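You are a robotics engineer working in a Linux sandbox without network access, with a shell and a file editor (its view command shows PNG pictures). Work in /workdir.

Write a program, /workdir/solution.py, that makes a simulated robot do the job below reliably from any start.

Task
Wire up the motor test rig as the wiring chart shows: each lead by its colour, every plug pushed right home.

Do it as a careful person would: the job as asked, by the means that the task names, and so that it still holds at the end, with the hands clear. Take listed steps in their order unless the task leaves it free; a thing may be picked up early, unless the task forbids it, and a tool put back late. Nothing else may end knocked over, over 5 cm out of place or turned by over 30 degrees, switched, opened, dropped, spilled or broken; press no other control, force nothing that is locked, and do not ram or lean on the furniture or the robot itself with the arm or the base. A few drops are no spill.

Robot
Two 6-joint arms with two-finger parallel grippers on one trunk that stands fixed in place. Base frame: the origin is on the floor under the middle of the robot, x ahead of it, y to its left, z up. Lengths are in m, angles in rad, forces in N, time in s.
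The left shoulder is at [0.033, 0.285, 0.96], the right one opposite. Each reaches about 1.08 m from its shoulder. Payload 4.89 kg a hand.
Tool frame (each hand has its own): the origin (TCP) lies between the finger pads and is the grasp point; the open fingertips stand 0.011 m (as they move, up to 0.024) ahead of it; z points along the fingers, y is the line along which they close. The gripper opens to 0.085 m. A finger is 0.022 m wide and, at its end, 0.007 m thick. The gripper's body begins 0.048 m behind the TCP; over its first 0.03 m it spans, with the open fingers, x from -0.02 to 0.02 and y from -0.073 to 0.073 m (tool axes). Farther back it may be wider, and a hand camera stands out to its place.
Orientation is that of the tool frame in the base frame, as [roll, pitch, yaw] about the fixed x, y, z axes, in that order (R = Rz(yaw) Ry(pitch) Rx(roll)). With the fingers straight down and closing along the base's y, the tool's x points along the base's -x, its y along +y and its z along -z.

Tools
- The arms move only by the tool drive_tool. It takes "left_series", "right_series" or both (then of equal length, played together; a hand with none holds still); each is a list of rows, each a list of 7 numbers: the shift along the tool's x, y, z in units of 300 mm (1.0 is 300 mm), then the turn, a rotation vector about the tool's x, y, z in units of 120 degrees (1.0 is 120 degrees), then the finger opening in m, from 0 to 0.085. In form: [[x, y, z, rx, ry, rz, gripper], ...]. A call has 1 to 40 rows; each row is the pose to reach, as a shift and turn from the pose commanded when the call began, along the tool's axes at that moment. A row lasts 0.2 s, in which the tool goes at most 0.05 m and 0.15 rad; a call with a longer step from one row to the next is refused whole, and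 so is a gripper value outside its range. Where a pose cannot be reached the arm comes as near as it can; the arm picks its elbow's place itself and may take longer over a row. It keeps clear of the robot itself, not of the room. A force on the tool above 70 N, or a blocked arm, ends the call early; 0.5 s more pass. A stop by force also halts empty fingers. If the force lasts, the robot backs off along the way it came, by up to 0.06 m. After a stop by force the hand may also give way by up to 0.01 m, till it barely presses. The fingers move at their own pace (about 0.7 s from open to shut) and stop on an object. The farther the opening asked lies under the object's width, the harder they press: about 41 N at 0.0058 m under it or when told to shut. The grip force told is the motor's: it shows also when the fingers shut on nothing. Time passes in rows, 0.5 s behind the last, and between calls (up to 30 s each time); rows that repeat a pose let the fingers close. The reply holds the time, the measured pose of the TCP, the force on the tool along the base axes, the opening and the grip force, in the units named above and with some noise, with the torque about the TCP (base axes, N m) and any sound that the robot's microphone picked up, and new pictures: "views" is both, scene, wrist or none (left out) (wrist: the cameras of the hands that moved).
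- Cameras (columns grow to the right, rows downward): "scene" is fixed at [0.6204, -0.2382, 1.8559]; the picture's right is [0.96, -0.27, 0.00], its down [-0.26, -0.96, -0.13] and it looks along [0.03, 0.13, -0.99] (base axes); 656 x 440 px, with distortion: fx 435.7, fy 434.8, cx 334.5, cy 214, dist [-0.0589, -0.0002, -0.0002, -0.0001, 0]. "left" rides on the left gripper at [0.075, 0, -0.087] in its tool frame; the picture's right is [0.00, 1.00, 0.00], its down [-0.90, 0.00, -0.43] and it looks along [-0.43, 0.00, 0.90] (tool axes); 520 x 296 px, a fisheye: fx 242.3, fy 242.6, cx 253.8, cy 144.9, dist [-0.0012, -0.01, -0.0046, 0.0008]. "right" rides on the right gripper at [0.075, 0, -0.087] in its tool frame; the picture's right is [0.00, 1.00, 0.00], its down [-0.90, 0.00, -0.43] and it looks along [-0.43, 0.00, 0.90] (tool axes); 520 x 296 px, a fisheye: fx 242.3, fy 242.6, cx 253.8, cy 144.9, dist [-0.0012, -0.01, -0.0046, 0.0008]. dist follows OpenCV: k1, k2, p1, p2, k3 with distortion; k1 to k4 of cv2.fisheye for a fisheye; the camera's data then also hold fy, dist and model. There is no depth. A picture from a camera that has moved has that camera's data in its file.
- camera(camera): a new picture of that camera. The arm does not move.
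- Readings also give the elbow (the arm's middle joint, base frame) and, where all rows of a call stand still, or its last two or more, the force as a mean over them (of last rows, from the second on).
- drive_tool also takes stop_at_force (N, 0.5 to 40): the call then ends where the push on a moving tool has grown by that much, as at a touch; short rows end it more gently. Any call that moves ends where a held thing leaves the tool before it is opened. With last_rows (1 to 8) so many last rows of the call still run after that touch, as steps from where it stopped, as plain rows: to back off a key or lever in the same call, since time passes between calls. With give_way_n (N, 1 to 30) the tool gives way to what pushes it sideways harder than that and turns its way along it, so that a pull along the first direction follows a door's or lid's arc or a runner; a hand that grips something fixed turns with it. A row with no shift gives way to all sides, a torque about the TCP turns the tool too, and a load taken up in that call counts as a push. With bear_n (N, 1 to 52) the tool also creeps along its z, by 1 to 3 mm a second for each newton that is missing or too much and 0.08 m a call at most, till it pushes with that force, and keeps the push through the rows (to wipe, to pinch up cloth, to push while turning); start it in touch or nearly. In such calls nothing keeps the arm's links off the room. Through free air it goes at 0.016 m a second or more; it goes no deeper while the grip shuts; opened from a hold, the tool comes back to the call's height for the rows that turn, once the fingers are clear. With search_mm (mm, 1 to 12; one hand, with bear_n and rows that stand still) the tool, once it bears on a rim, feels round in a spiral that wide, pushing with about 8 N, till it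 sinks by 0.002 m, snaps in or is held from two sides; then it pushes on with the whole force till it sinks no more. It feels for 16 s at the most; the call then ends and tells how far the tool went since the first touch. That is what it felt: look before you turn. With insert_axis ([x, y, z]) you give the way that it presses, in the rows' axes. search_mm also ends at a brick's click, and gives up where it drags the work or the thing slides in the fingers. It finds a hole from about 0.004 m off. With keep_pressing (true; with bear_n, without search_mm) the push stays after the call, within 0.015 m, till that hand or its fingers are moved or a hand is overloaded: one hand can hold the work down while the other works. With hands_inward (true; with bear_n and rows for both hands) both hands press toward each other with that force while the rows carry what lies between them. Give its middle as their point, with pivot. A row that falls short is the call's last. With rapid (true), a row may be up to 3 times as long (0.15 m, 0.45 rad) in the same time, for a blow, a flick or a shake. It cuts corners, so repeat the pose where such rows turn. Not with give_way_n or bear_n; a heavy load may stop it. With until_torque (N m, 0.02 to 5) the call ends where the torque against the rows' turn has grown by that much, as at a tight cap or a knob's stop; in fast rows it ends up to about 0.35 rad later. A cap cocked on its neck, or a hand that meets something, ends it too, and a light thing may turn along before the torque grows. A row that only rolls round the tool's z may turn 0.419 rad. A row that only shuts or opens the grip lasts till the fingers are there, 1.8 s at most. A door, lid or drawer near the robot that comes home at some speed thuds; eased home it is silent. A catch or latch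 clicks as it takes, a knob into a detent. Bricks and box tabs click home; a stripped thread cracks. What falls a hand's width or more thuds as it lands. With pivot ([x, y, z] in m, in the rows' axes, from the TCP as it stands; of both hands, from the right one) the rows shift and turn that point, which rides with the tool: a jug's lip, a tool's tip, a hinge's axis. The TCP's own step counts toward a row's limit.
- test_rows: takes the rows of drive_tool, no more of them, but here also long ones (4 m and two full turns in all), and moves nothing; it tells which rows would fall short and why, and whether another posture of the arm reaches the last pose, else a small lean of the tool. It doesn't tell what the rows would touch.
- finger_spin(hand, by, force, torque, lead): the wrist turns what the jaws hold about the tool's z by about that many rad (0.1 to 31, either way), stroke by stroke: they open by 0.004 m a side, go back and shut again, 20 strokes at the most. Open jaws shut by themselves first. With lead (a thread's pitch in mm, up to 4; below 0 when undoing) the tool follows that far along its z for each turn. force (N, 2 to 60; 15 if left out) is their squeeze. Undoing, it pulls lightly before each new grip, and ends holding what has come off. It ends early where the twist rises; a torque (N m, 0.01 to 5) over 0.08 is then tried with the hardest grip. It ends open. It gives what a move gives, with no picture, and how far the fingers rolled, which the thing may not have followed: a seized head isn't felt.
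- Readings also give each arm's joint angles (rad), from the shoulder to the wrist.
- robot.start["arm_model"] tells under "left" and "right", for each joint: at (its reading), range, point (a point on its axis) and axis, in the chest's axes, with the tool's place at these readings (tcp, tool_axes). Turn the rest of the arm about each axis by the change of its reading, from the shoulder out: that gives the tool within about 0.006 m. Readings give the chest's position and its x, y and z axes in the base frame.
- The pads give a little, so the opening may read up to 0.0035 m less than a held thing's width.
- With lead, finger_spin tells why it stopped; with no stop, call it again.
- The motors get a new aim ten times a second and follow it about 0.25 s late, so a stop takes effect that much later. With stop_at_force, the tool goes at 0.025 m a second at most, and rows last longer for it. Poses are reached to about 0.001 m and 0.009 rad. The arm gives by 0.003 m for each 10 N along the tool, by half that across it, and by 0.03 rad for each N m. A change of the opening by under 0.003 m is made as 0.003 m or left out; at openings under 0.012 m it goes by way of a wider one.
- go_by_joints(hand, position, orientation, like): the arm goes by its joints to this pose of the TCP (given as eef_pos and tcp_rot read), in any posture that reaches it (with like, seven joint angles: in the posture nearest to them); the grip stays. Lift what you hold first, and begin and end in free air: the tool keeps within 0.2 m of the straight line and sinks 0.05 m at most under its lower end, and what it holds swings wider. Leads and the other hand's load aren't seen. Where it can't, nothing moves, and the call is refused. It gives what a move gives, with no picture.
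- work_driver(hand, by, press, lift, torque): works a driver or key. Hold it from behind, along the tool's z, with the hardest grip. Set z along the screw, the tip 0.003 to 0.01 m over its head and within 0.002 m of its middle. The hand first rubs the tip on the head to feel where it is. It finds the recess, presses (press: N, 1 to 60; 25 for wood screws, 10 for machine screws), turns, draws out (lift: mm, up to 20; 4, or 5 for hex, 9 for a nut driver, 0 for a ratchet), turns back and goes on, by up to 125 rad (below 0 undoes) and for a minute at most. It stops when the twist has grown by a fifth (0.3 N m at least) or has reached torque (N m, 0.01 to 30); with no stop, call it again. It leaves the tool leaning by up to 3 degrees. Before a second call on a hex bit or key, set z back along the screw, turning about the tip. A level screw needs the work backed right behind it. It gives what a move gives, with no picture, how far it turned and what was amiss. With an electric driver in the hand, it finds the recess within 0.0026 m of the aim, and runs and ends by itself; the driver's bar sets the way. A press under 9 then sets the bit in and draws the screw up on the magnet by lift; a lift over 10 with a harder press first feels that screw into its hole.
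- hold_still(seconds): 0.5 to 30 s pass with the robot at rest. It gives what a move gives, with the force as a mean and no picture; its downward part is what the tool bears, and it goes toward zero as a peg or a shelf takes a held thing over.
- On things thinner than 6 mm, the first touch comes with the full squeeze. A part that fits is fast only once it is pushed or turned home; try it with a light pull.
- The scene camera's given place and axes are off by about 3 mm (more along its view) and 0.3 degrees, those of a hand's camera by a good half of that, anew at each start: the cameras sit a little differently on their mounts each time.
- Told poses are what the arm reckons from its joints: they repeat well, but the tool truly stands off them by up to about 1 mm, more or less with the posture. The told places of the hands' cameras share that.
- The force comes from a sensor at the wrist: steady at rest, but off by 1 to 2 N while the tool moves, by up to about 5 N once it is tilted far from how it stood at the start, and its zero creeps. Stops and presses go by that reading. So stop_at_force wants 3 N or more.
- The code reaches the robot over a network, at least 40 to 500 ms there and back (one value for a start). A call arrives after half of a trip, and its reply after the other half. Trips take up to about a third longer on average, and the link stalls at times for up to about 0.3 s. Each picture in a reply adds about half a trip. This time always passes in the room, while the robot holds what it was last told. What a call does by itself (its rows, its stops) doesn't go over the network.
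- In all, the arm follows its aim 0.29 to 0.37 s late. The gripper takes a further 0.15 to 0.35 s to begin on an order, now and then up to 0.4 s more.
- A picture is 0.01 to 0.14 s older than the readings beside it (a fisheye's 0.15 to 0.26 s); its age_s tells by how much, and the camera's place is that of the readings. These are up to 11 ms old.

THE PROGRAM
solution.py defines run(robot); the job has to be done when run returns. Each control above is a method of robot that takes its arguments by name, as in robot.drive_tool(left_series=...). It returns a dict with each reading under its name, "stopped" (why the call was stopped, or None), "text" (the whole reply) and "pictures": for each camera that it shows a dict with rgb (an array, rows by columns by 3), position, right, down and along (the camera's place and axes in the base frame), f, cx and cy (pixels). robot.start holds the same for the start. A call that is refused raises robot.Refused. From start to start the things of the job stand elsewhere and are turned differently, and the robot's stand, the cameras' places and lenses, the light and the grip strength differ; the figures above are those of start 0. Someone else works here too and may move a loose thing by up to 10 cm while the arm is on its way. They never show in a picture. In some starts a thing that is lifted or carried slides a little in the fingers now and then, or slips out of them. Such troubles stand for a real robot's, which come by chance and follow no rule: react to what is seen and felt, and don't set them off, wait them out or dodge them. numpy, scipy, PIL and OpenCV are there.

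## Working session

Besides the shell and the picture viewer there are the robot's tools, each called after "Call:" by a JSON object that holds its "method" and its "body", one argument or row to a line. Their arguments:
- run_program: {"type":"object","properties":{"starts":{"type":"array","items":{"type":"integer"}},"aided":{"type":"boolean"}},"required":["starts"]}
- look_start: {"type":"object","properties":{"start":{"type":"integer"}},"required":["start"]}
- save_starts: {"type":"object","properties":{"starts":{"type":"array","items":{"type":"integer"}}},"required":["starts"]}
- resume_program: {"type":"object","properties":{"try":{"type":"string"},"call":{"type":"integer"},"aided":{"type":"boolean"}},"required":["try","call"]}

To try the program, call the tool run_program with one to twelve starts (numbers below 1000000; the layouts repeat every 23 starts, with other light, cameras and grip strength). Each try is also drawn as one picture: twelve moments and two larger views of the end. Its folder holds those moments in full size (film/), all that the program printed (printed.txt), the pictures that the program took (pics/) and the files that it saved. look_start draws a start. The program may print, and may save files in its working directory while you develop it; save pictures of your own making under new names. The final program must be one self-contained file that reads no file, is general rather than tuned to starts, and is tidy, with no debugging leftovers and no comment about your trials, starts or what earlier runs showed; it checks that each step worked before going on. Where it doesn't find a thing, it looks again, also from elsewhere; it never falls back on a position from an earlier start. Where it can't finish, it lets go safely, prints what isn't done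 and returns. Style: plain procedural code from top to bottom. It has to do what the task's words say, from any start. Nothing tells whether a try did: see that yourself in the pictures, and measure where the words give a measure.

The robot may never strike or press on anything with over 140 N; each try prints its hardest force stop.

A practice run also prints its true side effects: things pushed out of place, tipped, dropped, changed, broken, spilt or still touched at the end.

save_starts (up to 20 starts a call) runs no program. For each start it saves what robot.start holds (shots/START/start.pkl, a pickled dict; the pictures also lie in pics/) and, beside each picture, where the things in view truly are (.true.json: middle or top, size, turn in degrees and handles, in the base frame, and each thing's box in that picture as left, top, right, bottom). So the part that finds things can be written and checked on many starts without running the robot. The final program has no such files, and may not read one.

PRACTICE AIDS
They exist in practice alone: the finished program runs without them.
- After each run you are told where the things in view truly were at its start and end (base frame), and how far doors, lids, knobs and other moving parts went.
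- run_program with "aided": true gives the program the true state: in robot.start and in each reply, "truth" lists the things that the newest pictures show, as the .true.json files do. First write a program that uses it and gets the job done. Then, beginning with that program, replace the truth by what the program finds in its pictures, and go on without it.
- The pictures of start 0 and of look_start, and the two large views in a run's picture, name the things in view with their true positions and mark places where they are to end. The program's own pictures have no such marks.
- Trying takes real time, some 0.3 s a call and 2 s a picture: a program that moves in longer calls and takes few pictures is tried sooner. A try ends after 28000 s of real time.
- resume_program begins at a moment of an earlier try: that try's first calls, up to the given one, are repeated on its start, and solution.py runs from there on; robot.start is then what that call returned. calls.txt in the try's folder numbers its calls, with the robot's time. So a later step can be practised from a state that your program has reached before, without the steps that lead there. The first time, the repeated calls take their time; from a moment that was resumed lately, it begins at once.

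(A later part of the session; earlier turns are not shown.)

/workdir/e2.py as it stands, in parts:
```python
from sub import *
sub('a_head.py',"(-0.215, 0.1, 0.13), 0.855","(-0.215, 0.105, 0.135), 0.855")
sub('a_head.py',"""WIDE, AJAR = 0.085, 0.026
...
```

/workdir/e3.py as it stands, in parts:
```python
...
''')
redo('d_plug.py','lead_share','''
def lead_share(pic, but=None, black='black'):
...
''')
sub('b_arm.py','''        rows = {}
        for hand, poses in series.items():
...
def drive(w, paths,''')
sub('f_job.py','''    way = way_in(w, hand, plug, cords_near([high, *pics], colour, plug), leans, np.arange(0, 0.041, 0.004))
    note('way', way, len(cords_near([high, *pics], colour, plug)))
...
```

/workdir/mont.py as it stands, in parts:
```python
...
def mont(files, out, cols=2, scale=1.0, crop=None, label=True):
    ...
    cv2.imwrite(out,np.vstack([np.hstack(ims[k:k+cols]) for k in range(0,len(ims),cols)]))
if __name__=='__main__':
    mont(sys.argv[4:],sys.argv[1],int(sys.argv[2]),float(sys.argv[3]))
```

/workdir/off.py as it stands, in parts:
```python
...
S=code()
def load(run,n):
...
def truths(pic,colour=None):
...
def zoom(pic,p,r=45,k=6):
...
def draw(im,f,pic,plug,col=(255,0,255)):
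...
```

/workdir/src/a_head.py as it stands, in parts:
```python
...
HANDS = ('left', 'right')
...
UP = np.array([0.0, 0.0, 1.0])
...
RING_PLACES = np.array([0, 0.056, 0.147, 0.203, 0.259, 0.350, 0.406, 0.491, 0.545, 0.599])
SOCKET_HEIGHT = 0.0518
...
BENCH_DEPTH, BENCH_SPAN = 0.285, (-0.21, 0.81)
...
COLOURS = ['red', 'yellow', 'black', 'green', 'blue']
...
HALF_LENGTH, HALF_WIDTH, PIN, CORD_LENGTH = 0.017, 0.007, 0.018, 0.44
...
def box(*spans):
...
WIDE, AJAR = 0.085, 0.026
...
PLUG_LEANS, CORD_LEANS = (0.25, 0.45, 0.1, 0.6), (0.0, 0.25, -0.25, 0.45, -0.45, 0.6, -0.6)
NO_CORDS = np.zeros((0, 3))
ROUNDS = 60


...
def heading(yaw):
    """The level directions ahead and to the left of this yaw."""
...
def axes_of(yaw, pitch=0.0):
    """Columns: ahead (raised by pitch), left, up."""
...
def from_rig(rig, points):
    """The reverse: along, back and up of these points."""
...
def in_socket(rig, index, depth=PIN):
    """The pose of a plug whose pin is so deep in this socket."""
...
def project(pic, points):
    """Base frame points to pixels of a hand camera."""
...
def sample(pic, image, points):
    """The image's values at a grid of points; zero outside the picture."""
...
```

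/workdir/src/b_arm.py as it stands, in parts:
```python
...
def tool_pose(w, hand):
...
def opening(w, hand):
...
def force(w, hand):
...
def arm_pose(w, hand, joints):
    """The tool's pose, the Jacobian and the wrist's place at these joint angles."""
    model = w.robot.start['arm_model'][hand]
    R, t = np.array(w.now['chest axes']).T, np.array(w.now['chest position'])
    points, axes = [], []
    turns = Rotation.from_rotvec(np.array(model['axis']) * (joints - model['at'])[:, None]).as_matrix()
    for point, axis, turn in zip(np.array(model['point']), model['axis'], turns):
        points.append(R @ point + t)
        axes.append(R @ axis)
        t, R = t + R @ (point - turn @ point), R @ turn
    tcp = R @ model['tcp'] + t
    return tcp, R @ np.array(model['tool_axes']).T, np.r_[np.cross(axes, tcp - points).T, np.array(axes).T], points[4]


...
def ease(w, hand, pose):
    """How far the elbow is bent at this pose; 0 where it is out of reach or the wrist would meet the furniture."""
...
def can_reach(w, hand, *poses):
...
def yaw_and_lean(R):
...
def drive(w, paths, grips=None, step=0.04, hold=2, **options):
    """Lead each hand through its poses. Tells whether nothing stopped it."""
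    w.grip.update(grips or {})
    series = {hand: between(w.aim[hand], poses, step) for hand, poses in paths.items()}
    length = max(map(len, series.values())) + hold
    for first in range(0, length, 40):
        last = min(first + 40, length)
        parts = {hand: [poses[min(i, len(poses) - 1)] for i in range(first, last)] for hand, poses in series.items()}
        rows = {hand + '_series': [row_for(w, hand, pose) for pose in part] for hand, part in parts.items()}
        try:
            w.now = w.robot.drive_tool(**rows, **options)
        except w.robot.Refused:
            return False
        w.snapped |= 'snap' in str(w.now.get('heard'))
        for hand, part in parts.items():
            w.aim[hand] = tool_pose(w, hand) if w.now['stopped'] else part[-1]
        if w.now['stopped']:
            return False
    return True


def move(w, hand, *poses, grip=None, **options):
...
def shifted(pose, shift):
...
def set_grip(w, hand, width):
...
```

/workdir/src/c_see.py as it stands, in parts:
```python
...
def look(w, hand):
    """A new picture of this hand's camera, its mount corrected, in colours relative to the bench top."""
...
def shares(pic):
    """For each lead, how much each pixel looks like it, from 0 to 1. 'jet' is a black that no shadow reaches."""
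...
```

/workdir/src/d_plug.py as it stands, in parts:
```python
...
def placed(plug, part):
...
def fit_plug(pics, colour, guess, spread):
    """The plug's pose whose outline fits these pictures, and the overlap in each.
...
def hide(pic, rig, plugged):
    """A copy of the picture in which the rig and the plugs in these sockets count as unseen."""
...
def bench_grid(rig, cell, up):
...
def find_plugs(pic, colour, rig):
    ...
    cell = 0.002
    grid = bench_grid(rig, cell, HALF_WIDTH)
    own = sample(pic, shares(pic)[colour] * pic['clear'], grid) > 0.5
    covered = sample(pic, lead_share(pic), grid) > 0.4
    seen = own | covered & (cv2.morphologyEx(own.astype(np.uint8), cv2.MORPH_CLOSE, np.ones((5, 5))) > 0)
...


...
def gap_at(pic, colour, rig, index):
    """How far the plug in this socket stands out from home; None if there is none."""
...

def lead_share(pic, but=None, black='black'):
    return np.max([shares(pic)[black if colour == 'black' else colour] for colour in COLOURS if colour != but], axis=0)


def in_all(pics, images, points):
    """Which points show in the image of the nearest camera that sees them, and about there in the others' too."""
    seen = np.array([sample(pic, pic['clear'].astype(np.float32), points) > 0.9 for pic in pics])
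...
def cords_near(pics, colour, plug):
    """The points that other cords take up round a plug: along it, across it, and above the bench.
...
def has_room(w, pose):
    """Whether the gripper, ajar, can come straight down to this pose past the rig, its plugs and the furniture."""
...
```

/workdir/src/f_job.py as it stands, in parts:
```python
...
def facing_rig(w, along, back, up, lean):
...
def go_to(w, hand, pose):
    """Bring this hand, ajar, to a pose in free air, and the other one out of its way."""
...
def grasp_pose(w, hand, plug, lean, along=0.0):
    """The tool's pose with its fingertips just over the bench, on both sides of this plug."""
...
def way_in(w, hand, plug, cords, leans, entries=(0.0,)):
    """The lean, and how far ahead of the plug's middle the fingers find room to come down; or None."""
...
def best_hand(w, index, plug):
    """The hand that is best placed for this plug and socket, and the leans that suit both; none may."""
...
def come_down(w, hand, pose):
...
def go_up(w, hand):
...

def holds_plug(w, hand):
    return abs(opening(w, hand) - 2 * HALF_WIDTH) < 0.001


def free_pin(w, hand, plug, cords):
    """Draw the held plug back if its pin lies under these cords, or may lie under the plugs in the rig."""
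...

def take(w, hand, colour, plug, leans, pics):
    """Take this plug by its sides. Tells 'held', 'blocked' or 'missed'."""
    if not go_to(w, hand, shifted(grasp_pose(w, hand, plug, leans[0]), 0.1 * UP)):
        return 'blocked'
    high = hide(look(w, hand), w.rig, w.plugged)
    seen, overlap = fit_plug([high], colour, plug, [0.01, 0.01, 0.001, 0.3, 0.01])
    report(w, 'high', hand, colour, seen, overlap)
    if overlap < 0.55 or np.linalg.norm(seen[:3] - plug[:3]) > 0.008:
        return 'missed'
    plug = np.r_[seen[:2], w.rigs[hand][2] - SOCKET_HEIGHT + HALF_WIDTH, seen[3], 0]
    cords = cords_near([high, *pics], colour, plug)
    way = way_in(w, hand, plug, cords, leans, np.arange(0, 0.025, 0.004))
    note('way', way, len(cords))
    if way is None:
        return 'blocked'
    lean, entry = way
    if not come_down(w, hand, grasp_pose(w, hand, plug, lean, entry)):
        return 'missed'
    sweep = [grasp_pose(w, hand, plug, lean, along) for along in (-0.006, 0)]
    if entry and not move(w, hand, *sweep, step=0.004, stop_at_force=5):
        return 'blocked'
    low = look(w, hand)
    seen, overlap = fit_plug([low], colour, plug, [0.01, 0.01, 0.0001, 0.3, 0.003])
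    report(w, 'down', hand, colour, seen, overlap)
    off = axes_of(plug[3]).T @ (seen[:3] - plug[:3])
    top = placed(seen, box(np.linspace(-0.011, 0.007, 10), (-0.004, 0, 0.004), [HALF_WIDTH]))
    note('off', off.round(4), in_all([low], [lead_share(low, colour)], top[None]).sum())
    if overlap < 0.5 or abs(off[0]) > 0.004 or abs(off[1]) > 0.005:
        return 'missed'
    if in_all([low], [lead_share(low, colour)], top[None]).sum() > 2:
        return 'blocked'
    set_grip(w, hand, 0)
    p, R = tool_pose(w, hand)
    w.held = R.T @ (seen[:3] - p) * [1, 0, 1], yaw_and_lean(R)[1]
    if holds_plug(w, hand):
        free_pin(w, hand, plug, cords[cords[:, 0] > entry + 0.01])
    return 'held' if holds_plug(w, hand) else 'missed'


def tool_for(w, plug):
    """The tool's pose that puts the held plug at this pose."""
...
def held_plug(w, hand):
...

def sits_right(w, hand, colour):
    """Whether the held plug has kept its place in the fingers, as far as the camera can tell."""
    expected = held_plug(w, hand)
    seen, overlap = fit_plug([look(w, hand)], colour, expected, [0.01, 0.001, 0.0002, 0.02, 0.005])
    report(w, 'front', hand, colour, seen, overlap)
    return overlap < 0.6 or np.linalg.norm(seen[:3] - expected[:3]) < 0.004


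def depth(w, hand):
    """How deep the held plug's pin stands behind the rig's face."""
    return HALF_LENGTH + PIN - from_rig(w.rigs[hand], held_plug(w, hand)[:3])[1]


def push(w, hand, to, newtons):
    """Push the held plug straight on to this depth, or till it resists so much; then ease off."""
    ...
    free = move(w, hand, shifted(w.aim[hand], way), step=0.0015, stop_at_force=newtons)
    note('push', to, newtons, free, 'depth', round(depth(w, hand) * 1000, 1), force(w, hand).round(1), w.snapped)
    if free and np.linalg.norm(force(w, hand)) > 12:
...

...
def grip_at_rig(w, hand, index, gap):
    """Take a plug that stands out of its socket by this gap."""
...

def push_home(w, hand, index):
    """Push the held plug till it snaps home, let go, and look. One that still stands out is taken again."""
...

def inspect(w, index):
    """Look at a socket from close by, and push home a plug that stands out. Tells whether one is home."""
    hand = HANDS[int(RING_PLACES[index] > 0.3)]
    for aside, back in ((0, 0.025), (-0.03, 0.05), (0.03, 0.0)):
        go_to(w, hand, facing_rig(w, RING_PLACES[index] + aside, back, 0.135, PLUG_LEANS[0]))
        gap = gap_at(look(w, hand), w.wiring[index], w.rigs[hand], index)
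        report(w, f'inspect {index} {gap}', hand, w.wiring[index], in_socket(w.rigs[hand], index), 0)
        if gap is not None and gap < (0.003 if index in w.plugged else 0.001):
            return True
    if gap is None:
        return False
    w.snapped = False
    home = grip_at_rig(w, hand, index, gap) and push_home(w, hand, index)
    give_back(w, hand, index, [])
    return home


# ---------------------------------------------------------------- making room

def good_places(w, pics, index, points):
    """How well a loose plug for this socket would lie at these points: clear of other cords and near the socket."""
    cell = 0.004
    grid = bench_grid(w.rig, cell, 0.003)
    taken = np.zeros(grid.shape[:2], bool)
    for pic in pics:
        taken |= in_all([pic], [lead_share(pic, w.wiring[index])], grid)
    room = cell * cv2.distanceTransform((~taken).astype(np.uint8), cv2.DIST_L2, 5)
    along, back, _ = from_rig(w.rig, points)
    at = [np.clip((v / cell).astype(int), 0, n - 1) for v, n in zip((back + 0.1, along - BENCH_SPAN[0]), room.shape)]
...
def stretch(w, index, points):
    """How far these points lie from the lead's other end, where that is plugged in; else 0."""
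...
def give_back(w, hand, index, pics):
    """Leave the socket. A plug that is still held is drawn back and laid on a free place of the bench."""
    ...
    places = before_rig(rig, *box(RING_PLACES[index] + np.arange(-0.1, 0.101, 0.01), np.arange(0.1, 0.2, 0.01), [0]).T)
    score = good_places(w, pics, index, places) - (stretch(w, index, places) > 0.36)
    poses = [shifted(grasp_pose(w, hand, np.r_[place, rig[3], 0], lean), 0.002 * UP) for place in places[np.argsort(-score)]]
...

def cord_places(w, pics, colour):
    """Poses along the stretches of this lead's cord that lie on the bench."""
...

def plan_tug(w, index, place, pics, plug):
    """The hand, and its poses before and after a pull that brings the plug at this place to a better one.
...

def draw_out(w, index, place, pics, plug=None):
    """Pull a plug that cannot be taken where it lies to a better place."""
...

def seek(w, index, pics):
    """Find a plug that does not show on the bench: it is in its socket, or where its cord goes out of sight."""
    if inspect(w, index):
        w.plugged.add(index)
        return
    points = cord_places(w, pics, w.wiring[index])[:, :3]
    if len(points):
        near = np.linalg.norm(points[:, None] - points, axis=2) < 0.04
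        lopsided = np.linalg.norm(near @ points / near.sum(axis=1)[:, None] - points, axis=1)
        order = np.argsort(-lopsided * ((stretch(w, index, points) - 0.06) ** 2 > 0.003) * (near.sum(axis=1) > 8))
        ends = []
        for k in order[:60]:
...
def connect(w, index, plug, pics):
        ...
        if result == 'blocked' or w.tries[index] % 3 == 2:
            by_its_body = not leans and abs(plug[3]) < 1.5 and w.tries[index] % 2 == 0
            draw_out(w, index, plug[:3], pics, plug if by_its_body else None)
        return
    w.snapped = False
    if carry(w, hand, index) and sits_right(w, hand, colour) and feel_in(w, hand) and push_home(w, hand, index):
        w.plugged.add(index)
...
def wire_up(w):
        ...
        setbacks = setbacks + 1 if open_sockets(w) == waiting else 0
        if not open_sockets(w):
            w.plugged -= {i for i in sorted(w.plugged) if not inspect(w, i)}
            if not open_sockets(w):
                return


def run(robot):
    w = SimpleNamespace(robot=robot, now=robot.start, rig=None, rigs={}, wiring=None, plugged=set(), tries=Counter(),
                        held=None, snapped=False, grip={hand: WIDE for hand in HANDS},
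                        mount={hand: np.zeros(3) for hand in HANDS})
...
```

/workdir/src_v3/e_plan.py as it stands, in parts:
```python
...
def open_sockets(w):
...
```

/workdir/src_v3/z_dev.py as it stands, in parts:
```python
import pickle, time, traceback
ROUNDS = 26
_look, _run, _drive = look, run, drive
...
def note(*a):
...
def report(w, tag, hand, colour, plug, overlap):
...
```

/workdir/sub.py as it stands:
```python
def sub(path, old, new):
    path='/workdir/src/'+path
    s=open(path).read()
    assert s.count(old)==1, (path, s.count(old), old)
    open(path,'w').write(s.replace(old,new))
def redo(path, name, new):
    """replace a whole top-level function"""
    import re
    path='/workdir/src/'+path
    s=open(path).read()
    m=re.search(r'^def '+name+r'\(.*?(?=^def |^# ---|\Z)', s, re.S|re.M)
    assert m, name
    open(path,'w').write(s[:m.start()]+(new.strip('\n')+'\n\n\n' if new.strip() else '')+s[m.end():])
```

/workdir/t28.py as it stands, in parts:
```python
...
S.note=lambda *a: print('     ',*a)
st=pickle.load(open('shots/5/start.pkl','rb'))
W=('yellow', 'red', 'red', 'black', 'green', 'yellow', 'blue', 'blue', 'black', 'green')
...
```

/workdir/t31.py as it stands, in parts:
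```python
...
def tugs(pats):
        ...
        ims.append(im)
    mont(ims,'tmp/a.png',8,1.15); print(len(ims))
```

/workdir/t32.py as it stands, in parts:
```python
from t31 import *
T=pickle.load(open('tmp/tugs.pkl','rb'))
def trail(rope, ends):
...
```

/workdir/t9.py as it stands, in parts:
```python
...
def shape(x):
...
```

```bash
cd /workdir && cat > e4.py <<'EOF'
from sub import *
redo('d_plug.py','lead_share','''
def lead_share(pic, but=None, black='black'):
    """How much each pixel looks like any lead but this one."""
    others = [shares(pic)[black if colour == 'black' else colour] for colour in COLOURS if colour != but]
    return np.max(others, axis=0) - 0.3 * shares(pic).get(but, 0)
''')
redo('d_plug.py','in_all','''
def sees(pic, points):
    return sample(pic, pic['clear'].astype(np.float32), points) > 0.9


def as_seen(pics, images, points):
    """The values at a grid of points in the image of the nearest camera that sees them; 0 where none does."""
    far = [np.linalg.norm(points - pic['position'], axis=-1) + 10 * ~sees(pic, points) for pic in pics]
    values = [sample(pic, image, points) * sees(pic, points) for pic, image in zip(pics, images)]
    return np.choose(np.argmin(far, axis=0), values)


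def in_all(pics, images, points):
    """Which points show in the image of the nearest camera that sees them, and about there in the others' too."""
    about = [(sample(pic, cv2.dilate(image, np.ones((3, 3))), points) > 0.25) | ~sees(pic, points)
             for pic, image in zip(pics, images)]
    return (as_seen(pics, images, points) > 0.35) & np.all(about, axis=0)


def cord_share(pic, colour):
    return (shares(pic)[colour] + shares(pic)['jet' if colour == 'black' else colour]) / 2


def trace_cord(pics, colour, plug):
    """Points a link apart along the cord from this plug's tail: the smoothest line on its colour, or under others."""
    own = [np.minimum(1.5 * cord_share(pic, colour), 1) for pic in pics]
    evidence = [np.maximum(image, np.minimum(0.6 * lead_share(pic, colour, 'jet'), 0.4)) for pic, image in zip(pics, own)]
    turns = np.linspace(-0.5, 0.5, 9)
    paths, yaws, scores = placed(plug, np.array([[[-0.031, 0, -0.004]]])), plug[3:4] + np.pi, np.zeros(1)
    for _ in range(50):
        yaws = yaws[:, None] + turns
        points = paths[:, -1:] + LINK * np.stack([np.cos(yaws), np.sin(yaws), 0 * yaws], axis=-1)
        scores = scores[:, None] + as_seen(pics, evidence, points) - 2 * turns ** 2
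        points, yaws, scores = points.reshape(-1, 3), yaws.ravel(), scores.ravel()
        order = np.argsort(-scores)
        states = np.c_[points / 0.0015, yaws / 0.2][order].round()
        keep = order[np.sort(np.unique(states, axis=0, return_index=True)[1])[:150]]
        paths = np.concatenate([paths[keep // len(turns)], points[keep, None]], axis=1)
        yaws, scores = yaws[keep], scores[keep]
    return paths[0, :np.argmax(np.cumsum(as_seen(pics, own, paths[:1])[0] - 0.3)) + 1]


def cord_ends(w, pics, colour):
    """Poses for a plug at the places where this lead's cord thickens or goes out of sight."""
    grid = bench_grid(w.rig, 0.002, 0.003)
    own = in_all(pics, [cord_share(pic, colour) for pic in pics], grid)
    thick = cv2.GaussianBlur(own.astype(np.float32), (0, 0), 2) > 0.7
    points = grid[own & (cv2.dilate(thick.astype(np.uint8), np.ones((7, 7))) == 0)]
    near = np.linalg.norm(points[:, None] - points, axis=2) < 0.04
    outward = (points - near @ points / near.sum(axis=1)[:, None]) * (near.sum(axis=1) > 8)[:, None]
    ends = []
    for k in np.argsort(-np.linalg.norm(outward, axis=1)):
        yaw = np.arctan2(outward[k, 1], outward[k, 0])
        end = np.r_[points[k] + 0.03 * heading(yaw)[0] + 0.004 * UP, yaw, 0]
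        if np.linalg.norm(outward[k]) > 0.013 and all(np.linalg.norm(end[:3] - other[:3]) > 0.02 for other in ends):
            ends.append(end)
    return ends


def room_map(w, pics, colour, moving=None):
    """How far each place on the bench lies from all leads, save this one's stretch that is to move (or all of it)."""
    grid = bench_grid(w.rig, ROOM_CELL, 0.003)
    stays = moving is not None and np.linalg.norm(grid[..., None, :2] - moving[:, :2], axis=-1).min(axis=-1) > 0.014
    taken = [(as_seen([pic], [lead_share(pic, colour, 'jet')], grid) > 0.25)
             | (as_seen([pic], [cord_share(pic, colour)], grid) > 0.35) & stays for pic in pics]
    return ROOM_CELL * cv2.distanceTransform((~np.any(taken, axis=0)).astype(np.uint8), cv2.DIST_L2, 5)


def room_at(w, room, points):
    along, back, _ = from_rig(w.rig, points)
    row, column = (back + 0.1) / ROOM_CELL, (along - BENCH_SPAN[0]) / ROOM_CELL
    return room[tuple(np.clip(np.round(v).astype(int), 0, n - 1) for v, n in zip((row, column), room.shape))]
''')
sub('a_head.py',"NO_CORDS = np.zeros((0, 3))\n","NO_CORDS = np.zeros((0, 3))\nLINK, ROOM_CELL = 0.005, 0.003\n")
sub('b_arm.py',"w.snapped |= 'snap' in str(w.now.get('heard'))","w.sounds |= {sound for sound in ('snap', 'pop') if sound in str(w.now.get('heard'))}")
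redo('f_job.py','holds_plug','''
def holds_plug(w, hand):
    """Whether the fingers are shut on a plug, by its flats or by its edges."""
    return any(abs(opening(w, hand) - width) < 0.001 for width in (2 * HALF_WIDTH, 2.8 * HALF_WIDTH))
''')
redo('f_job.py','take','''
def take(w, hand, colour, plug, leans, pics):
    """Take this plug by its sides. Tells 'held', 'blocked' or 'missed'."""
    if not go_to(w, hand, shifted(grasp_pose(w, hand, plug, leans[0]), 0.1 * UP)):
        return 'blocked'
    high = hide(look(w, hand), w.rig, w.plugged)
    seen, overlap = fit_plug([high], colour, plug, [0.01, 0.01, 0.001, 0.3, 0.01])
    report(w, 'high', hand, colour, seen, overlap)
    if overlap < 0.55 or np.linalg.norm(seen[:3] - plug[:3]) > 0.008:
        return 'missed'
    plug = np.r_[seen[:2], w.rigs[hand][2] - SOCKET_HEIGHT + HALF_WIDTH, seen[3], 0]
    cords = cords_near([high, *pics], colour, plug)
    way = way_in(w, hand, plug, cords, leans, np.arange(0, 0.025, 0.004))
    note('way', way, len(cords))
    if way is None:
        return 'blocked'
    lean, entry = way
    if not come_down(w, hand, grasp_pose(w, hand, plug, lean, entry)):
        return 'missed'
    sweep = [grasp_pose(w, hand, plug, lean, along) for along in (-0.006, 0)]
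    if entry and not move(w, hand, *sweep, step=0.004, stop_at_force=5):
        return 'blocked'
    low = look(w, hand)
    seen, overlap = fit_plug([low], colour, plug, [0.01, 0.01, 0.0001, 0.3, 0.003])
    report(w, 'down', hand, colour, seen, overlap)
    seen = seen if overlap > 0.7 else plug
    top = placed(seen, box(np.linspace(-0.011, 0.007, 10), (-0.004, 0, 0.004), [HALF_WIDTH]))
    note('off', (axes_of(plug[3]).T @ (seen[:3] - plug[:3])).round(4), in_all([low], [lead_share(low, colour)], top[None]).sum())
    if overlap < 0.25 or np.linalg.norm(seen[:3] - plug[:3]) > 0.006:
        return 'missed'
    if in_all([low], [lead_share(low, colour)], top[None]).sum() > 2:
        return 'blocked'
    set_grip(w, hand, 0)
    if holds_plug(w, hand):
        p, R = tool_pose(w, hand)
        middle = seen[:3] + (opening(w, hand) / 2 - HALF_WIDTH) * UP
        w.held = R.T @ (middle - p) * [1, 0, 1], yaw_and_lean(R)[1]
        free_pin(w, hand, plug, cords[cords[:, 0] > entry + 0.01])
    return 'held' if holds_plug(w, hand) else 'missed'
''')
redo('f_job.py','sits_right','''
def sits_right(w, hand, colour):
    """Whether the held plug has about kept its place in the fingers; a small slide along them is allowed for."""
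    expected = held_plug(w, hand)
    seen, overlap = fit_plug([look(w, hand)], colour, expected, [0.01, 0.001, 0.0002, 0.02, 0.005])
    report(w, 'front', hand, colour, seen, overlap)
    if overlap < 0.65:
        return True
    ahead = heading(expected[3])[0]
    slide = (seen[:3] - expected[:3]) @ ahead
    w.held = w.held[0] + tool_pose(w, hand)[1].T @ (slide * ahead), w.held[1]
    return abs(slide) < 0.0065
''')
sub('f_job.py',"force(w, hand).round(1), w.snapped)","force(w, hand).round(1), w.sounds)")
redo('f_job.py','push_home','''
def push_home(w, hand, index, forces=(28, 38)):
    """Push the held plug till it snaps home, let go, and look. One that still stands out is taken again.

    The view of the plug at home is noted: from the same place, the least slide shows later.
    """
    w.sounds.discard('snap')
    for newtons in forces:
        push(w, hand, PIN + 0.0045 * newtons / 10, newtons)
        set_grip(w, hand, AJAR)
        view = shifted(w.aim[hand], 0.06 * UP)
        move(w, hand, view, step=0.02)
        gap = gap_at(look(w, hand), w.wiring[index], w.rigs[hand], index)
        report(w, f'gap {gap}', hand, w.wiring[index], in_socket(w.rigs[hand], index), 0)
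        if gap is None:
            w.views[index] = []
            return 'snap' in w.sounds
        if gap < 0.003 and ('snap' in w.sounds or newtons == forces[-1]):
            w.views[index] = [(hand, view, gap + 0.0006)]
            return True
        if newtons == forces[-1] or not grip_at_rig(w, hand, index, gap):
            break
    return False
''')
redo('f_job.py','inspect','''
def inspect(w, index):
    """Look at a socket from close by, and push home a plug that stands out. Tells 'home', 'pushed' or 'open'."""
    others = [(HANDS[int(RING_PLACES[index] > 0.3)], facing_rig(w, RING_PLACES[index] + aside, back, 0.135, 0.25), -1)
              for aside, back in ((0, 0.025), (-0.03, 0.05), (0.03, 0.0))]
    for hand, pose, limit in w.views.pop(index, []) + others:
        go_to(w, hand, pose)
        gap = gap_at(look(w, hand), w.wiring[index], w.rigs[hand], index)
        report(w, f'inspect {index} {gap} {limit}', hand, w.wiring[index], in_socket(w.rigs[hand], index), 0)
        if gap is not None and gap < limit:
            w.views[index] = [(hand, pose, limit)]
            return 'home'
        if gap is not None:
            home = grip_at_rig(w, hand, index, gap) and push_home(w, hand, index, (38, 40))
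            give_back(w, hand, index, [])
            return 'pushed' if home else 'open'
    return 'open'


def check_plugs(w):
    """Inspect all the plugs in the rig, and all again after one has been pushed."""
    w.sounds.discard('pop')
    for _ in range(3):
        states = {index: inspect(w, index) for index in sorted(w.plugged)}
        w.plugged = {index for index, state in states.items() if state != 'open'}
        if 'pushed' not in states.values():
            return
''')
sub('f_job.py',"('snap' in w.sounds or newtons == forces[-1])","('snap' in w.sounds or newtons > 30)")
redo('f_job.py','good_places','''
def good_places(w, room, index, points):
    """How well a loose plug for this socket would lie at these points: clear of cords and rig, and near the socket."""
    along, back, _ = from_rig(w.rig, points)
    return (np.minimum(room_at(w, room, points), 0.04) - 0.15 * np.maximum(np.abs(along - RING_PLACES[index]), 0.1)
            - 0.4 * np.maximum(np.abs(back - 0.15), 0.025))
''')
sub('f_job.py',"score = good_places(w, pics, index, places) - (stretch(w, index, places) > 0.36)",
 "score = good_places(w, room_map(w, pics, w.wiring[index]), index, places) - (stretch(w, index, places) > 0.36)")
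redo('f_job.py','cord_places','')
redo('f_job.py','plan_tug','''
def rate_pulls(w, index, room, plug, hold, far):
    """The pulls from a hold so far along the lead from the plug, the best first: (score, hold and plug after it).

    A lead is stiff: the plug goes along with the hold, and turns with it.
    """
    pulls = np.array([r * heading(a)[0] for r in (0.05, 0.08, 0.11) for a in np.arange(24) * np.pi / 12])
    ends = hold[:3] + pulls
    along, back, _ = from_rig(w.rig, ends)
    fit = ((back > 0.09) & (back < BENCH_DEPTH - 0.03) & (along > -0.1) & (along < 0.7)
           & (pulls @ (plug[:3] - hold[:3]) < 0.25 * far * np.linalg.norm(pulls, axis=1) + 1e-6)
           & (stretch(w, index, ends) <= max(stretch(w, index, hold[:3]), CORD_LENGTH - 0.04 - far)))
    way = hold[:3] + np.linspace(0.1, 1, 20)[:, None, None] * pulls
    hanging = (room_at(w, room, way) < 0.014) & (from_rig(w.rig, way)[1] < 0.16)
    base = 0.5 * min(room_at(w, room, hold[:3]), 0.025) - 0.1 * far - 0.03 * hanging.any(axis=0)
    options = []
    for turn in (np.clip(w.rig[3] - plug[3], -0.5, 0.5), 0.0):
        places = ends + axes_of(turn) @ (plug[:3] - hold[:3])
        scores = (base + good_places(w, room, index, places) - 0.01 * abs(plug[3] + turn - w.rig[3])
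                  + w.chance.normal(0, 0.002 * min(w.tries[index], 5), len(ends)))
        options += [(score, np.r_[end, hold[3] + turn, 0], np.r_[place, plug[3] + turn, 0])
                    for score, end, place in zip(scores[fit], ends[fit], places[fit])]
    return sorted(options, key=lambda option: -option[0])


def plan_tug(w, index, plug, pics, by_its_body):
    """The hand, and its poses before and after a pull at the lead that brings this plug to a better place; or None.

    Other cords round the hold are heeded once the pictures include a close one.
    """
    colour = w.wiring[index]
    cord = trace_cord(pics, colour, plug)
    room = room_map(w, pics, colour, np.r_[np.linspace(2 * plug[:3] - cord[0], cord[0], 8), cord])
    holds = [(plug, 0.0)] if by_its_body else []
    for k in range(3, len(cord) - 2, 2):
        x, y, _ = cord[k - 2] - cord[k + 2]
        holds.append((np.r_[cord[k, :2], plug[2], np.arctan(y / (x + 1e-9)), 0], 0.031 + k * LINK))
    rated = [(hold, rate_pulls(w, index, room, plug, hold, far)) for hold, far in holds]
    for hold, options in sorted((r for r in rated if r[1]), key=lambda r: -r[1][0][0]):
        cords = cords_near(pics, colour, hold) if len(pics) > len(HANDS) else NO_CORDS
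        ways = [(hand, way_in(w, hand, hold, cords, CORD_LEANS)) for hand in HANDS]
        ways = [(ease(w, hand, grasp_pose(w, hand, hold, way[0])) - abs(way[0]), hand, way[0]) for hand, way in ways if way]
        for (_, hand, lean), (score, end, after) in product(sorted(ways)[::-1], options[:16]):
            path = [grasp_pose(w, hand, pose, lean) for pose in np.linspace(hold, end, 5)]
            if all(has_room(w, pose) for pose in path) and can_reach(w, hand, path[-1]):
                note('tug', hand, lean, hold.round(3), end.round(3), 'after', after.round(3), round(score, 3), len(cord))
                return hand, path[0], path[-1]
    return None
''')
redo('f_job.py','draw_out','''
def draw_out(w, index, plug, pics, by_its_body=False):
    """Pull a plug that cannot be taken where it lies to a better place."""
    for closer in (True, False):
        tug = plan_tug(w, index, plug, pics, by_its_body)
        if tug is None or not go_to(w, tug[0], shifted(tug[1], 0.1 * UP)):
            return
        hand, start, stop = tug
        if closer:
            pics = [hide(look(w, hand), w.rig, w.plugged), *pics]
    if come_down(w, hand, start):
        move(w, hand, shifted(start, -0.004 * UP), step=0.0006, stop_at_force=4)
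        set_grip(w, hand, 0)
        note('cord', opening(w, hand))
        if opening(w, hand) < HALF_WIDTH or by_its_body and holds_plug(w, hand):
            move(w, hand, shifted(start, 0.005 * UP), shifted(stop, 0.005 * UP), step=0.004, stop_at_force=5)
    go_up(w, hand)
''')
redo('f_job.py','seek','''
def seek(w, index, pics):
    """Find a plug that does not show on the bench: it is in its socket, or where its cord goes out of sight."""
    if inspect(w, index) != 'open':
        w.plugged.add(index)
        return
    ends = [end for end in cord_ends(w, pics, w.wiring[index]) if not 0 < stretch(w, index, end[:3]) < 0.07]
    note('ends', np.round(ends, 3).tolist())
    if ends:
        draw_out(w, index, ends[w.chance.integers(min(len(ends), 1 + w.tries[index]))], pics)
''')
sub('f_job.py','''            by_its_body = not leans and abs(plug[3]) < 1.5 and w.tries[index] % 2 == 0
            draw_out(w, index, plug[:3], pics, plug if by_its_body else None)
        return
    w.snapped = False
''','''            draw_out(w, index, plug, pics, by_its_body=not leans and abs(plug[3]) < 1.5 and w.tries[index] % 2 == 0)
        return
''')
sub('f_job.py','''        if not open_sockets(w):
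            w.plugged -= {i for i in sorted(w.plugged) if not inspect(w, i)}
            if not open_sockets(w):
                return
''','''        if not open_sockets(w) or 'pop' in w.sounds:
            check_plugs(w)
        if not open_sockets(w):
            return
''')
sub('f_job.py','''held=None, snapped=False, grip''','''held=None, sounds=set(), views={}, chance=np.random.default_rng(0), grip''')
sub('d_plug.py',"cv2.distanceTransform((~np.any(taken, axis=0)).astype(np.uint8), cv2.DIST_L2, 5)","cv2.distanceTransform((~taken).astype(np.uint8), cv2.DIST_L2, 5)")
sub('d_plug.py','''    taken = [(as_seen([pic], [lead_share(pic, colour, 'jet')], grid) > 0.25)
             | (as_seen([pic], [cord_share(pic, colour)], grid) > 0.35) & stays for pic in pics]
''','''    taken = np.zeros(grid.shape[:2], bool)
    for pic in pics:
        taken |= as_seen([pic], [lead_share(pic, colour, 'jet')], grid) > 0.25
        taken |= (as_seen([pic], [cord_share(pic, colour)], grid) > 0.35) & stays
''')
EOF
python3 e4.py && ./build.sh && grep -n "snapped" src/*.py; cat > t34.py <<'EOF'
from off import *
from mont import mont
import types,collections,time,sys
np.set_printoptions(precision=3,suppress=True,linewidth=200)
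T=pickle.load(open('tmp/tugs.pkl','rb')); st=pickle.load(open('shots/5/start.pkl','rb'))
W=('yellow', 'red', 'red', 'black', 'green', 'yellow', 'blue', 'blue', 'black', 'green')
notes=[]; S.note=lambda *a: notes.append(a)
def world(pic):
    return types.SimpleNamespace(robot=types.SimpleNamespace(start=st),now=st,rig=pic['rig'],rigs=pic['rigs'],plugged=pic['plugged'],wiring=W,tries=collections.Counter(),chance=np.random.default_rng(0))
if __name__=='__main__':
  ims=[]; seen=set(); times=[]
  for t in T:
    key=(t['run'],*(t['plug'][:2]*100).round())
    if key in seen: continue
    seen.add(key)
    pics=[load(t['run'],n) for n in t['before']]; pics=[S.hide(p,p['rig'],p['plugged']) for p in pics]; plug=t['plug']
    w=world(pics[0]); t0=time.time(); notes.clear()
    leans=S.best_hand(w,t['index'],plug)[1]
    r=S.plan_tug(w,t['index'],plug,pics,not leans and abs(plug[3])<1.5); times.append(time.time()-t0)
    pic=min(pics,key=lambda p:np.linalg.norm(p['position']-plug[:3]))
    im,f=zoom(pic,plug[:3]-[0.05,0,0],r=85,k=1)
    if r:
        _,hand,lean,hold,end,_,after,score,n=notes[-1]
        a,b=f(S.project(pic,np.array([hold[:3],end[:3]]))); cv2.arrowedLine(im,tuple(map(int,a)),tuple(map(int,b)),(255,255,255),1)
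        draw(im,f,pic,after); cv2.putText(im,f'{hand[0]} {lean} {bool(S.best_hand(w,t["index"],after)[1])}',(3,14),0,0.45,(0,255,255),1)
    ims.append(im)
  mont(ims,'tmp/a.png',8,1.15); print(np.round(times,1))
EOF
python3 t34.py
```

```text
[0.4 0.3 0.3 0.3 0.4 0.5 0.3 0.3 0.4 0.4 0.4 0.3 0.3 0.4 0.5 0.3 0.4 0.3 0.3 0.4 0.4 0.3 0.3 0.3 0.5 0.3 0.3 0.3 0.3 0.3 0.2 0.3 0.3 0.2 0.3 0.4 0.3 0.3 0.3 0.3 0.4 0.3 0.3 0.3 0.3 0.3 0.2 0.3 0.3
 0.2 0.3 0.4]
```

View /workdir/tmp/a.png

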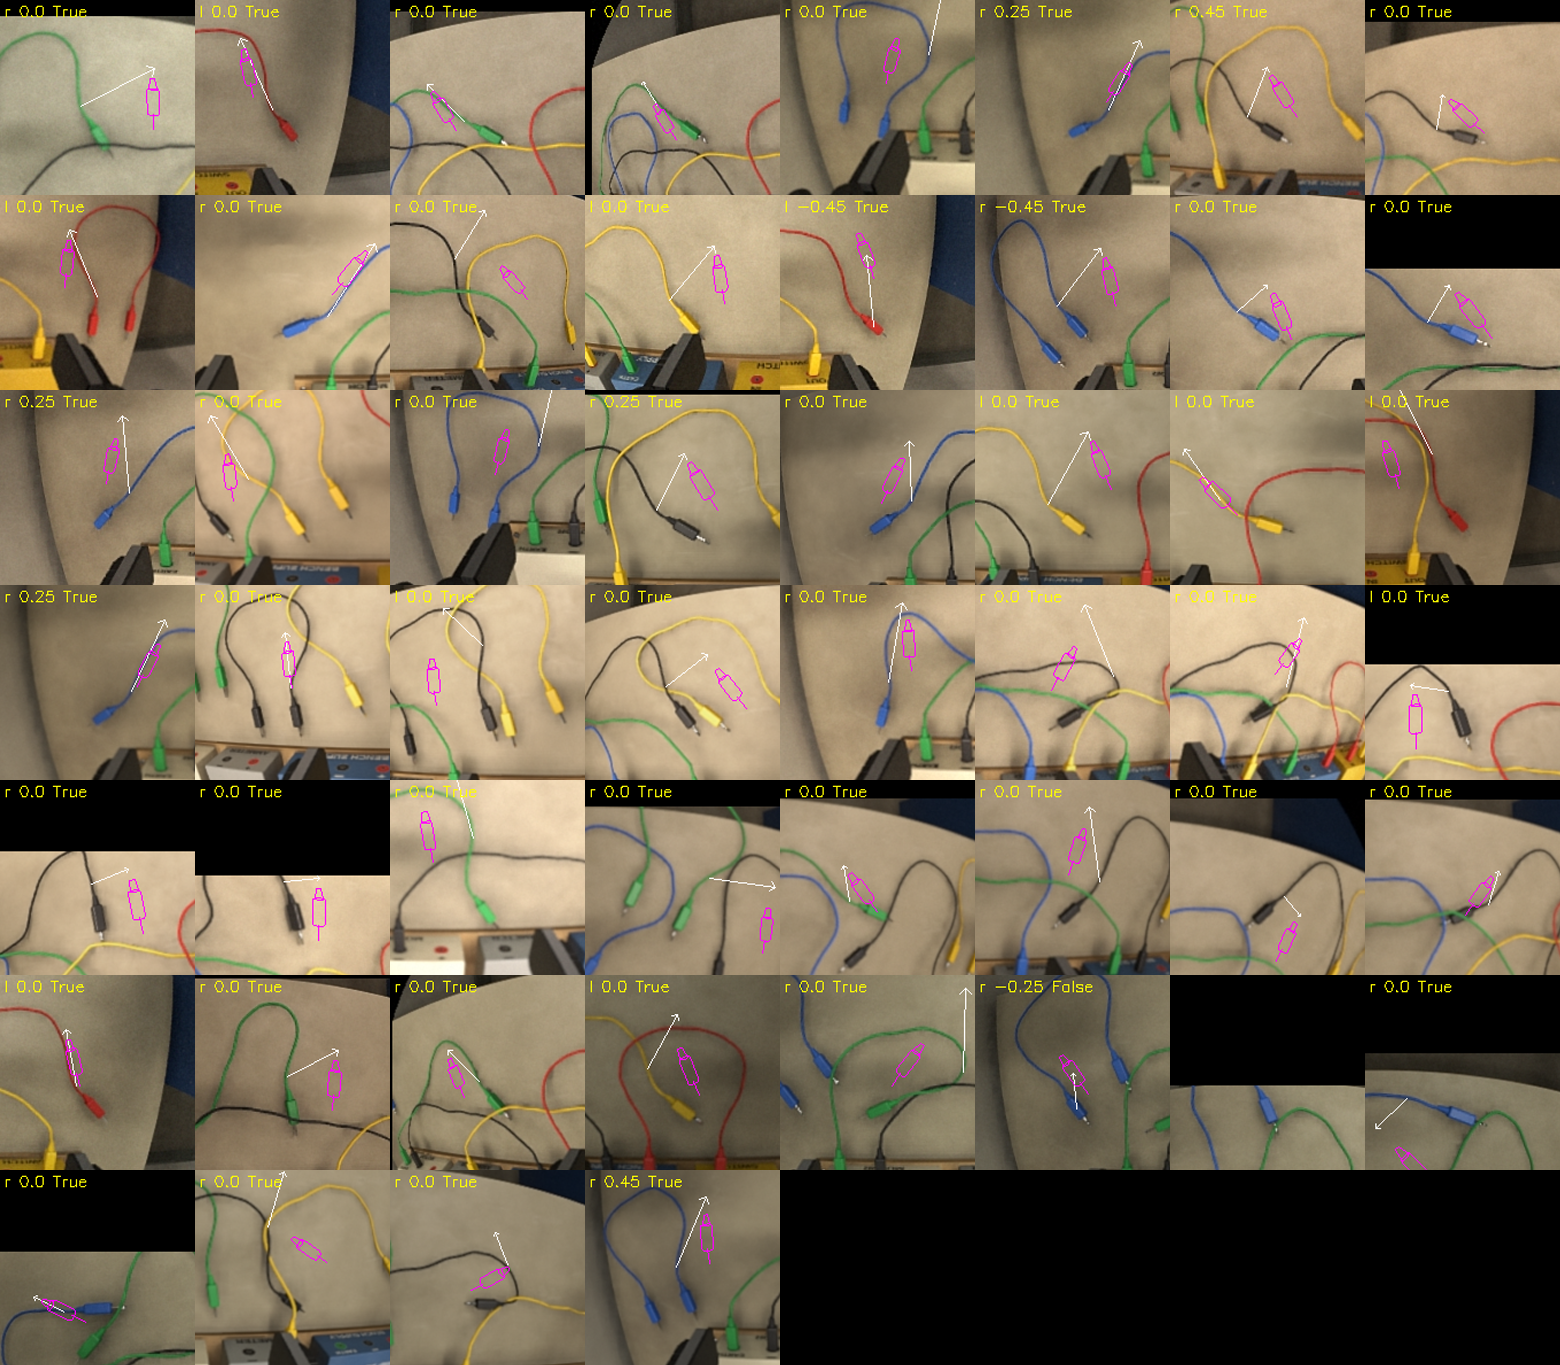

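```bash
cd /workdir && cat > e5.py <<'EOF'
from sub import *
sub('f_job.py','''            if all(has_room(w, pose) for pose in path) and can_reach(w, hand, path[-1]):
''','''            if (all(has_room(w, pose) for pose in path) and can_reach(w, hand, path[-1])
                    and (w.tries[index] % 3 == 2 or best_hand(w, index, after)[1])):
''')
EOF
python3 e5.py && sed -i 's/^ROUNDS = 26/ROUNDS = 30/' src/z_dev.py && ./build.sh && python3 t34.py && cat > t35.py <<'EOF'
from t34 import *
pics=[load('011_start95',n) for n in (69,70)]; pics=[S.hide(p,p['rig'],p['plugged']) for p in pics]; w=world(pics[0])
for c in ('blue','green','black'): print(c,np.round(S.cord_ends(w,pics,c),3))
print([p.round(3) for c,p,_ in truths(pics[1],'blue')])
e=S.cord_ends(w,pics,'blue')[0]; print(S.plan_tug(w,7,e,pics,False) is not None,notes[-1])
EOF
python3 t35.py; df -h /workdir | tail -1
```

```text
[0.4 0.4 0.3 0.3 0.4 0.5 0.3 0.3 0.4 0.4 0.4 0.3 0.3 0.4 0.4 0.5 0.4 0.3 0.3 0.3 0.5 0.3 0.3 0.3 0.4 0.4 0.3 0.3 0.4 0.3 0.4 0.3 0.3 0.2 0.3 0.4 0.3 0.3 0.3 0.3 0.4 0.3 0.3 0.3 0.3 0.5 0.2 0.3 0.4
 0.3 0.4 0.4]
blue [[ 0.553 -0.476  0.748  2.552  0.   ]
 [ 0.693 -0.35   0.748  0.76   0.   ]
 [ 0.548 -0.385  0.748 -2.94   0.   ]
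 [ 0.554 -0.499  0.748  3.015  0.   ]
 [ 0.703 -0.405  0.748 -0.142  0.   ]
 [ 0.558 -0.367  0.748  2.946  0.   ]]
green [[ 0.841 -0.353  0.748 -0.095  0.   ]
 [ 0.776 -0.29   0.748 -1.216  0.   ]
 [ 0.756 -0.286  0.748 -1.621  0.   ]]
black [[ 0.76  -0.021  0.748  1.401  0.   ]
 [ 0.749 -0.343  0.748  0.376  0.   ]
 [ 0.864  0.119  0.748  0.546  0.   ]
 [ 0.794  0.053  0.748 -2.171  0.   ]
 [ 0.786 -0.286  0.748 -1.048  0.   ]
 [ 0.746 -0.25   0.748 -1.679  0.   ]]
[array([ 0.702, -0.354,  0.747,  0.541,  0.   ]), array([ 0.7  , -0.375,  0.747,  0.75 ,  0.   ])]
True ('tug', 'right', 0.6, array([ 0.59 , -0.503,  0.748, -0.527,  0.   ]), array([ 0.668, -0.425,  0.748, -1.027,  0.   ]), 'after', array([ 0.648, -0.384,  0.748,  2.052,  0.   ]), np.float64(-0.056), 50)
/dev/vda        252G  3.1G   79G   4% /
```

```bash
cd /workdir && ls && cat build.sh && wc -l src/*.py solution.py
```

```text
__pycache__
base.py
brief.py
build.sh
calib.py
cam.py
data.py
e1.py
e2.py
e3.py
e4.py
e5.py
mont.py
odd.py
off.py
pics
pk.py
plug.py
pv.py
rig.py
rigs.pkl
runs
shots
solution.py
src
src_v2
src_v3
start0
stats.py
sub.py
t1.py
t10.py
t11.py
t12.py
t13.py
t14.py
t15.py
t16.py
t17.py
t18.py
t19.py
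t19b.py
t2.py
t20.py
t21.py
t22.py
t23.py
t24.py
t25.py
t26.py
t27.py
t28.py
t29.py
t3.py
t30.py
t31.py
t32.py
t33.py
t34.py
t35.py
t4.py
t5.py
t6.py
t7.py
t8.py
t9.py
tmp
#!/bin/bash
cd /workdir; if [ "$1" = final ]; then cat src/[a-y]_*.py > solution.py; else cat src/[a-z]_*.py > solution.py; fi; python3 -m py_compile solution.py
   155 src/a_head.py
   121 src/b_arm.py
   183 src/c_see.py
   233 src/d_plug.py
    60 src/e_plan.py
   481 src/f_job.py
    71 src/z_dev.py
  1304 solution.py
  2608 total
```

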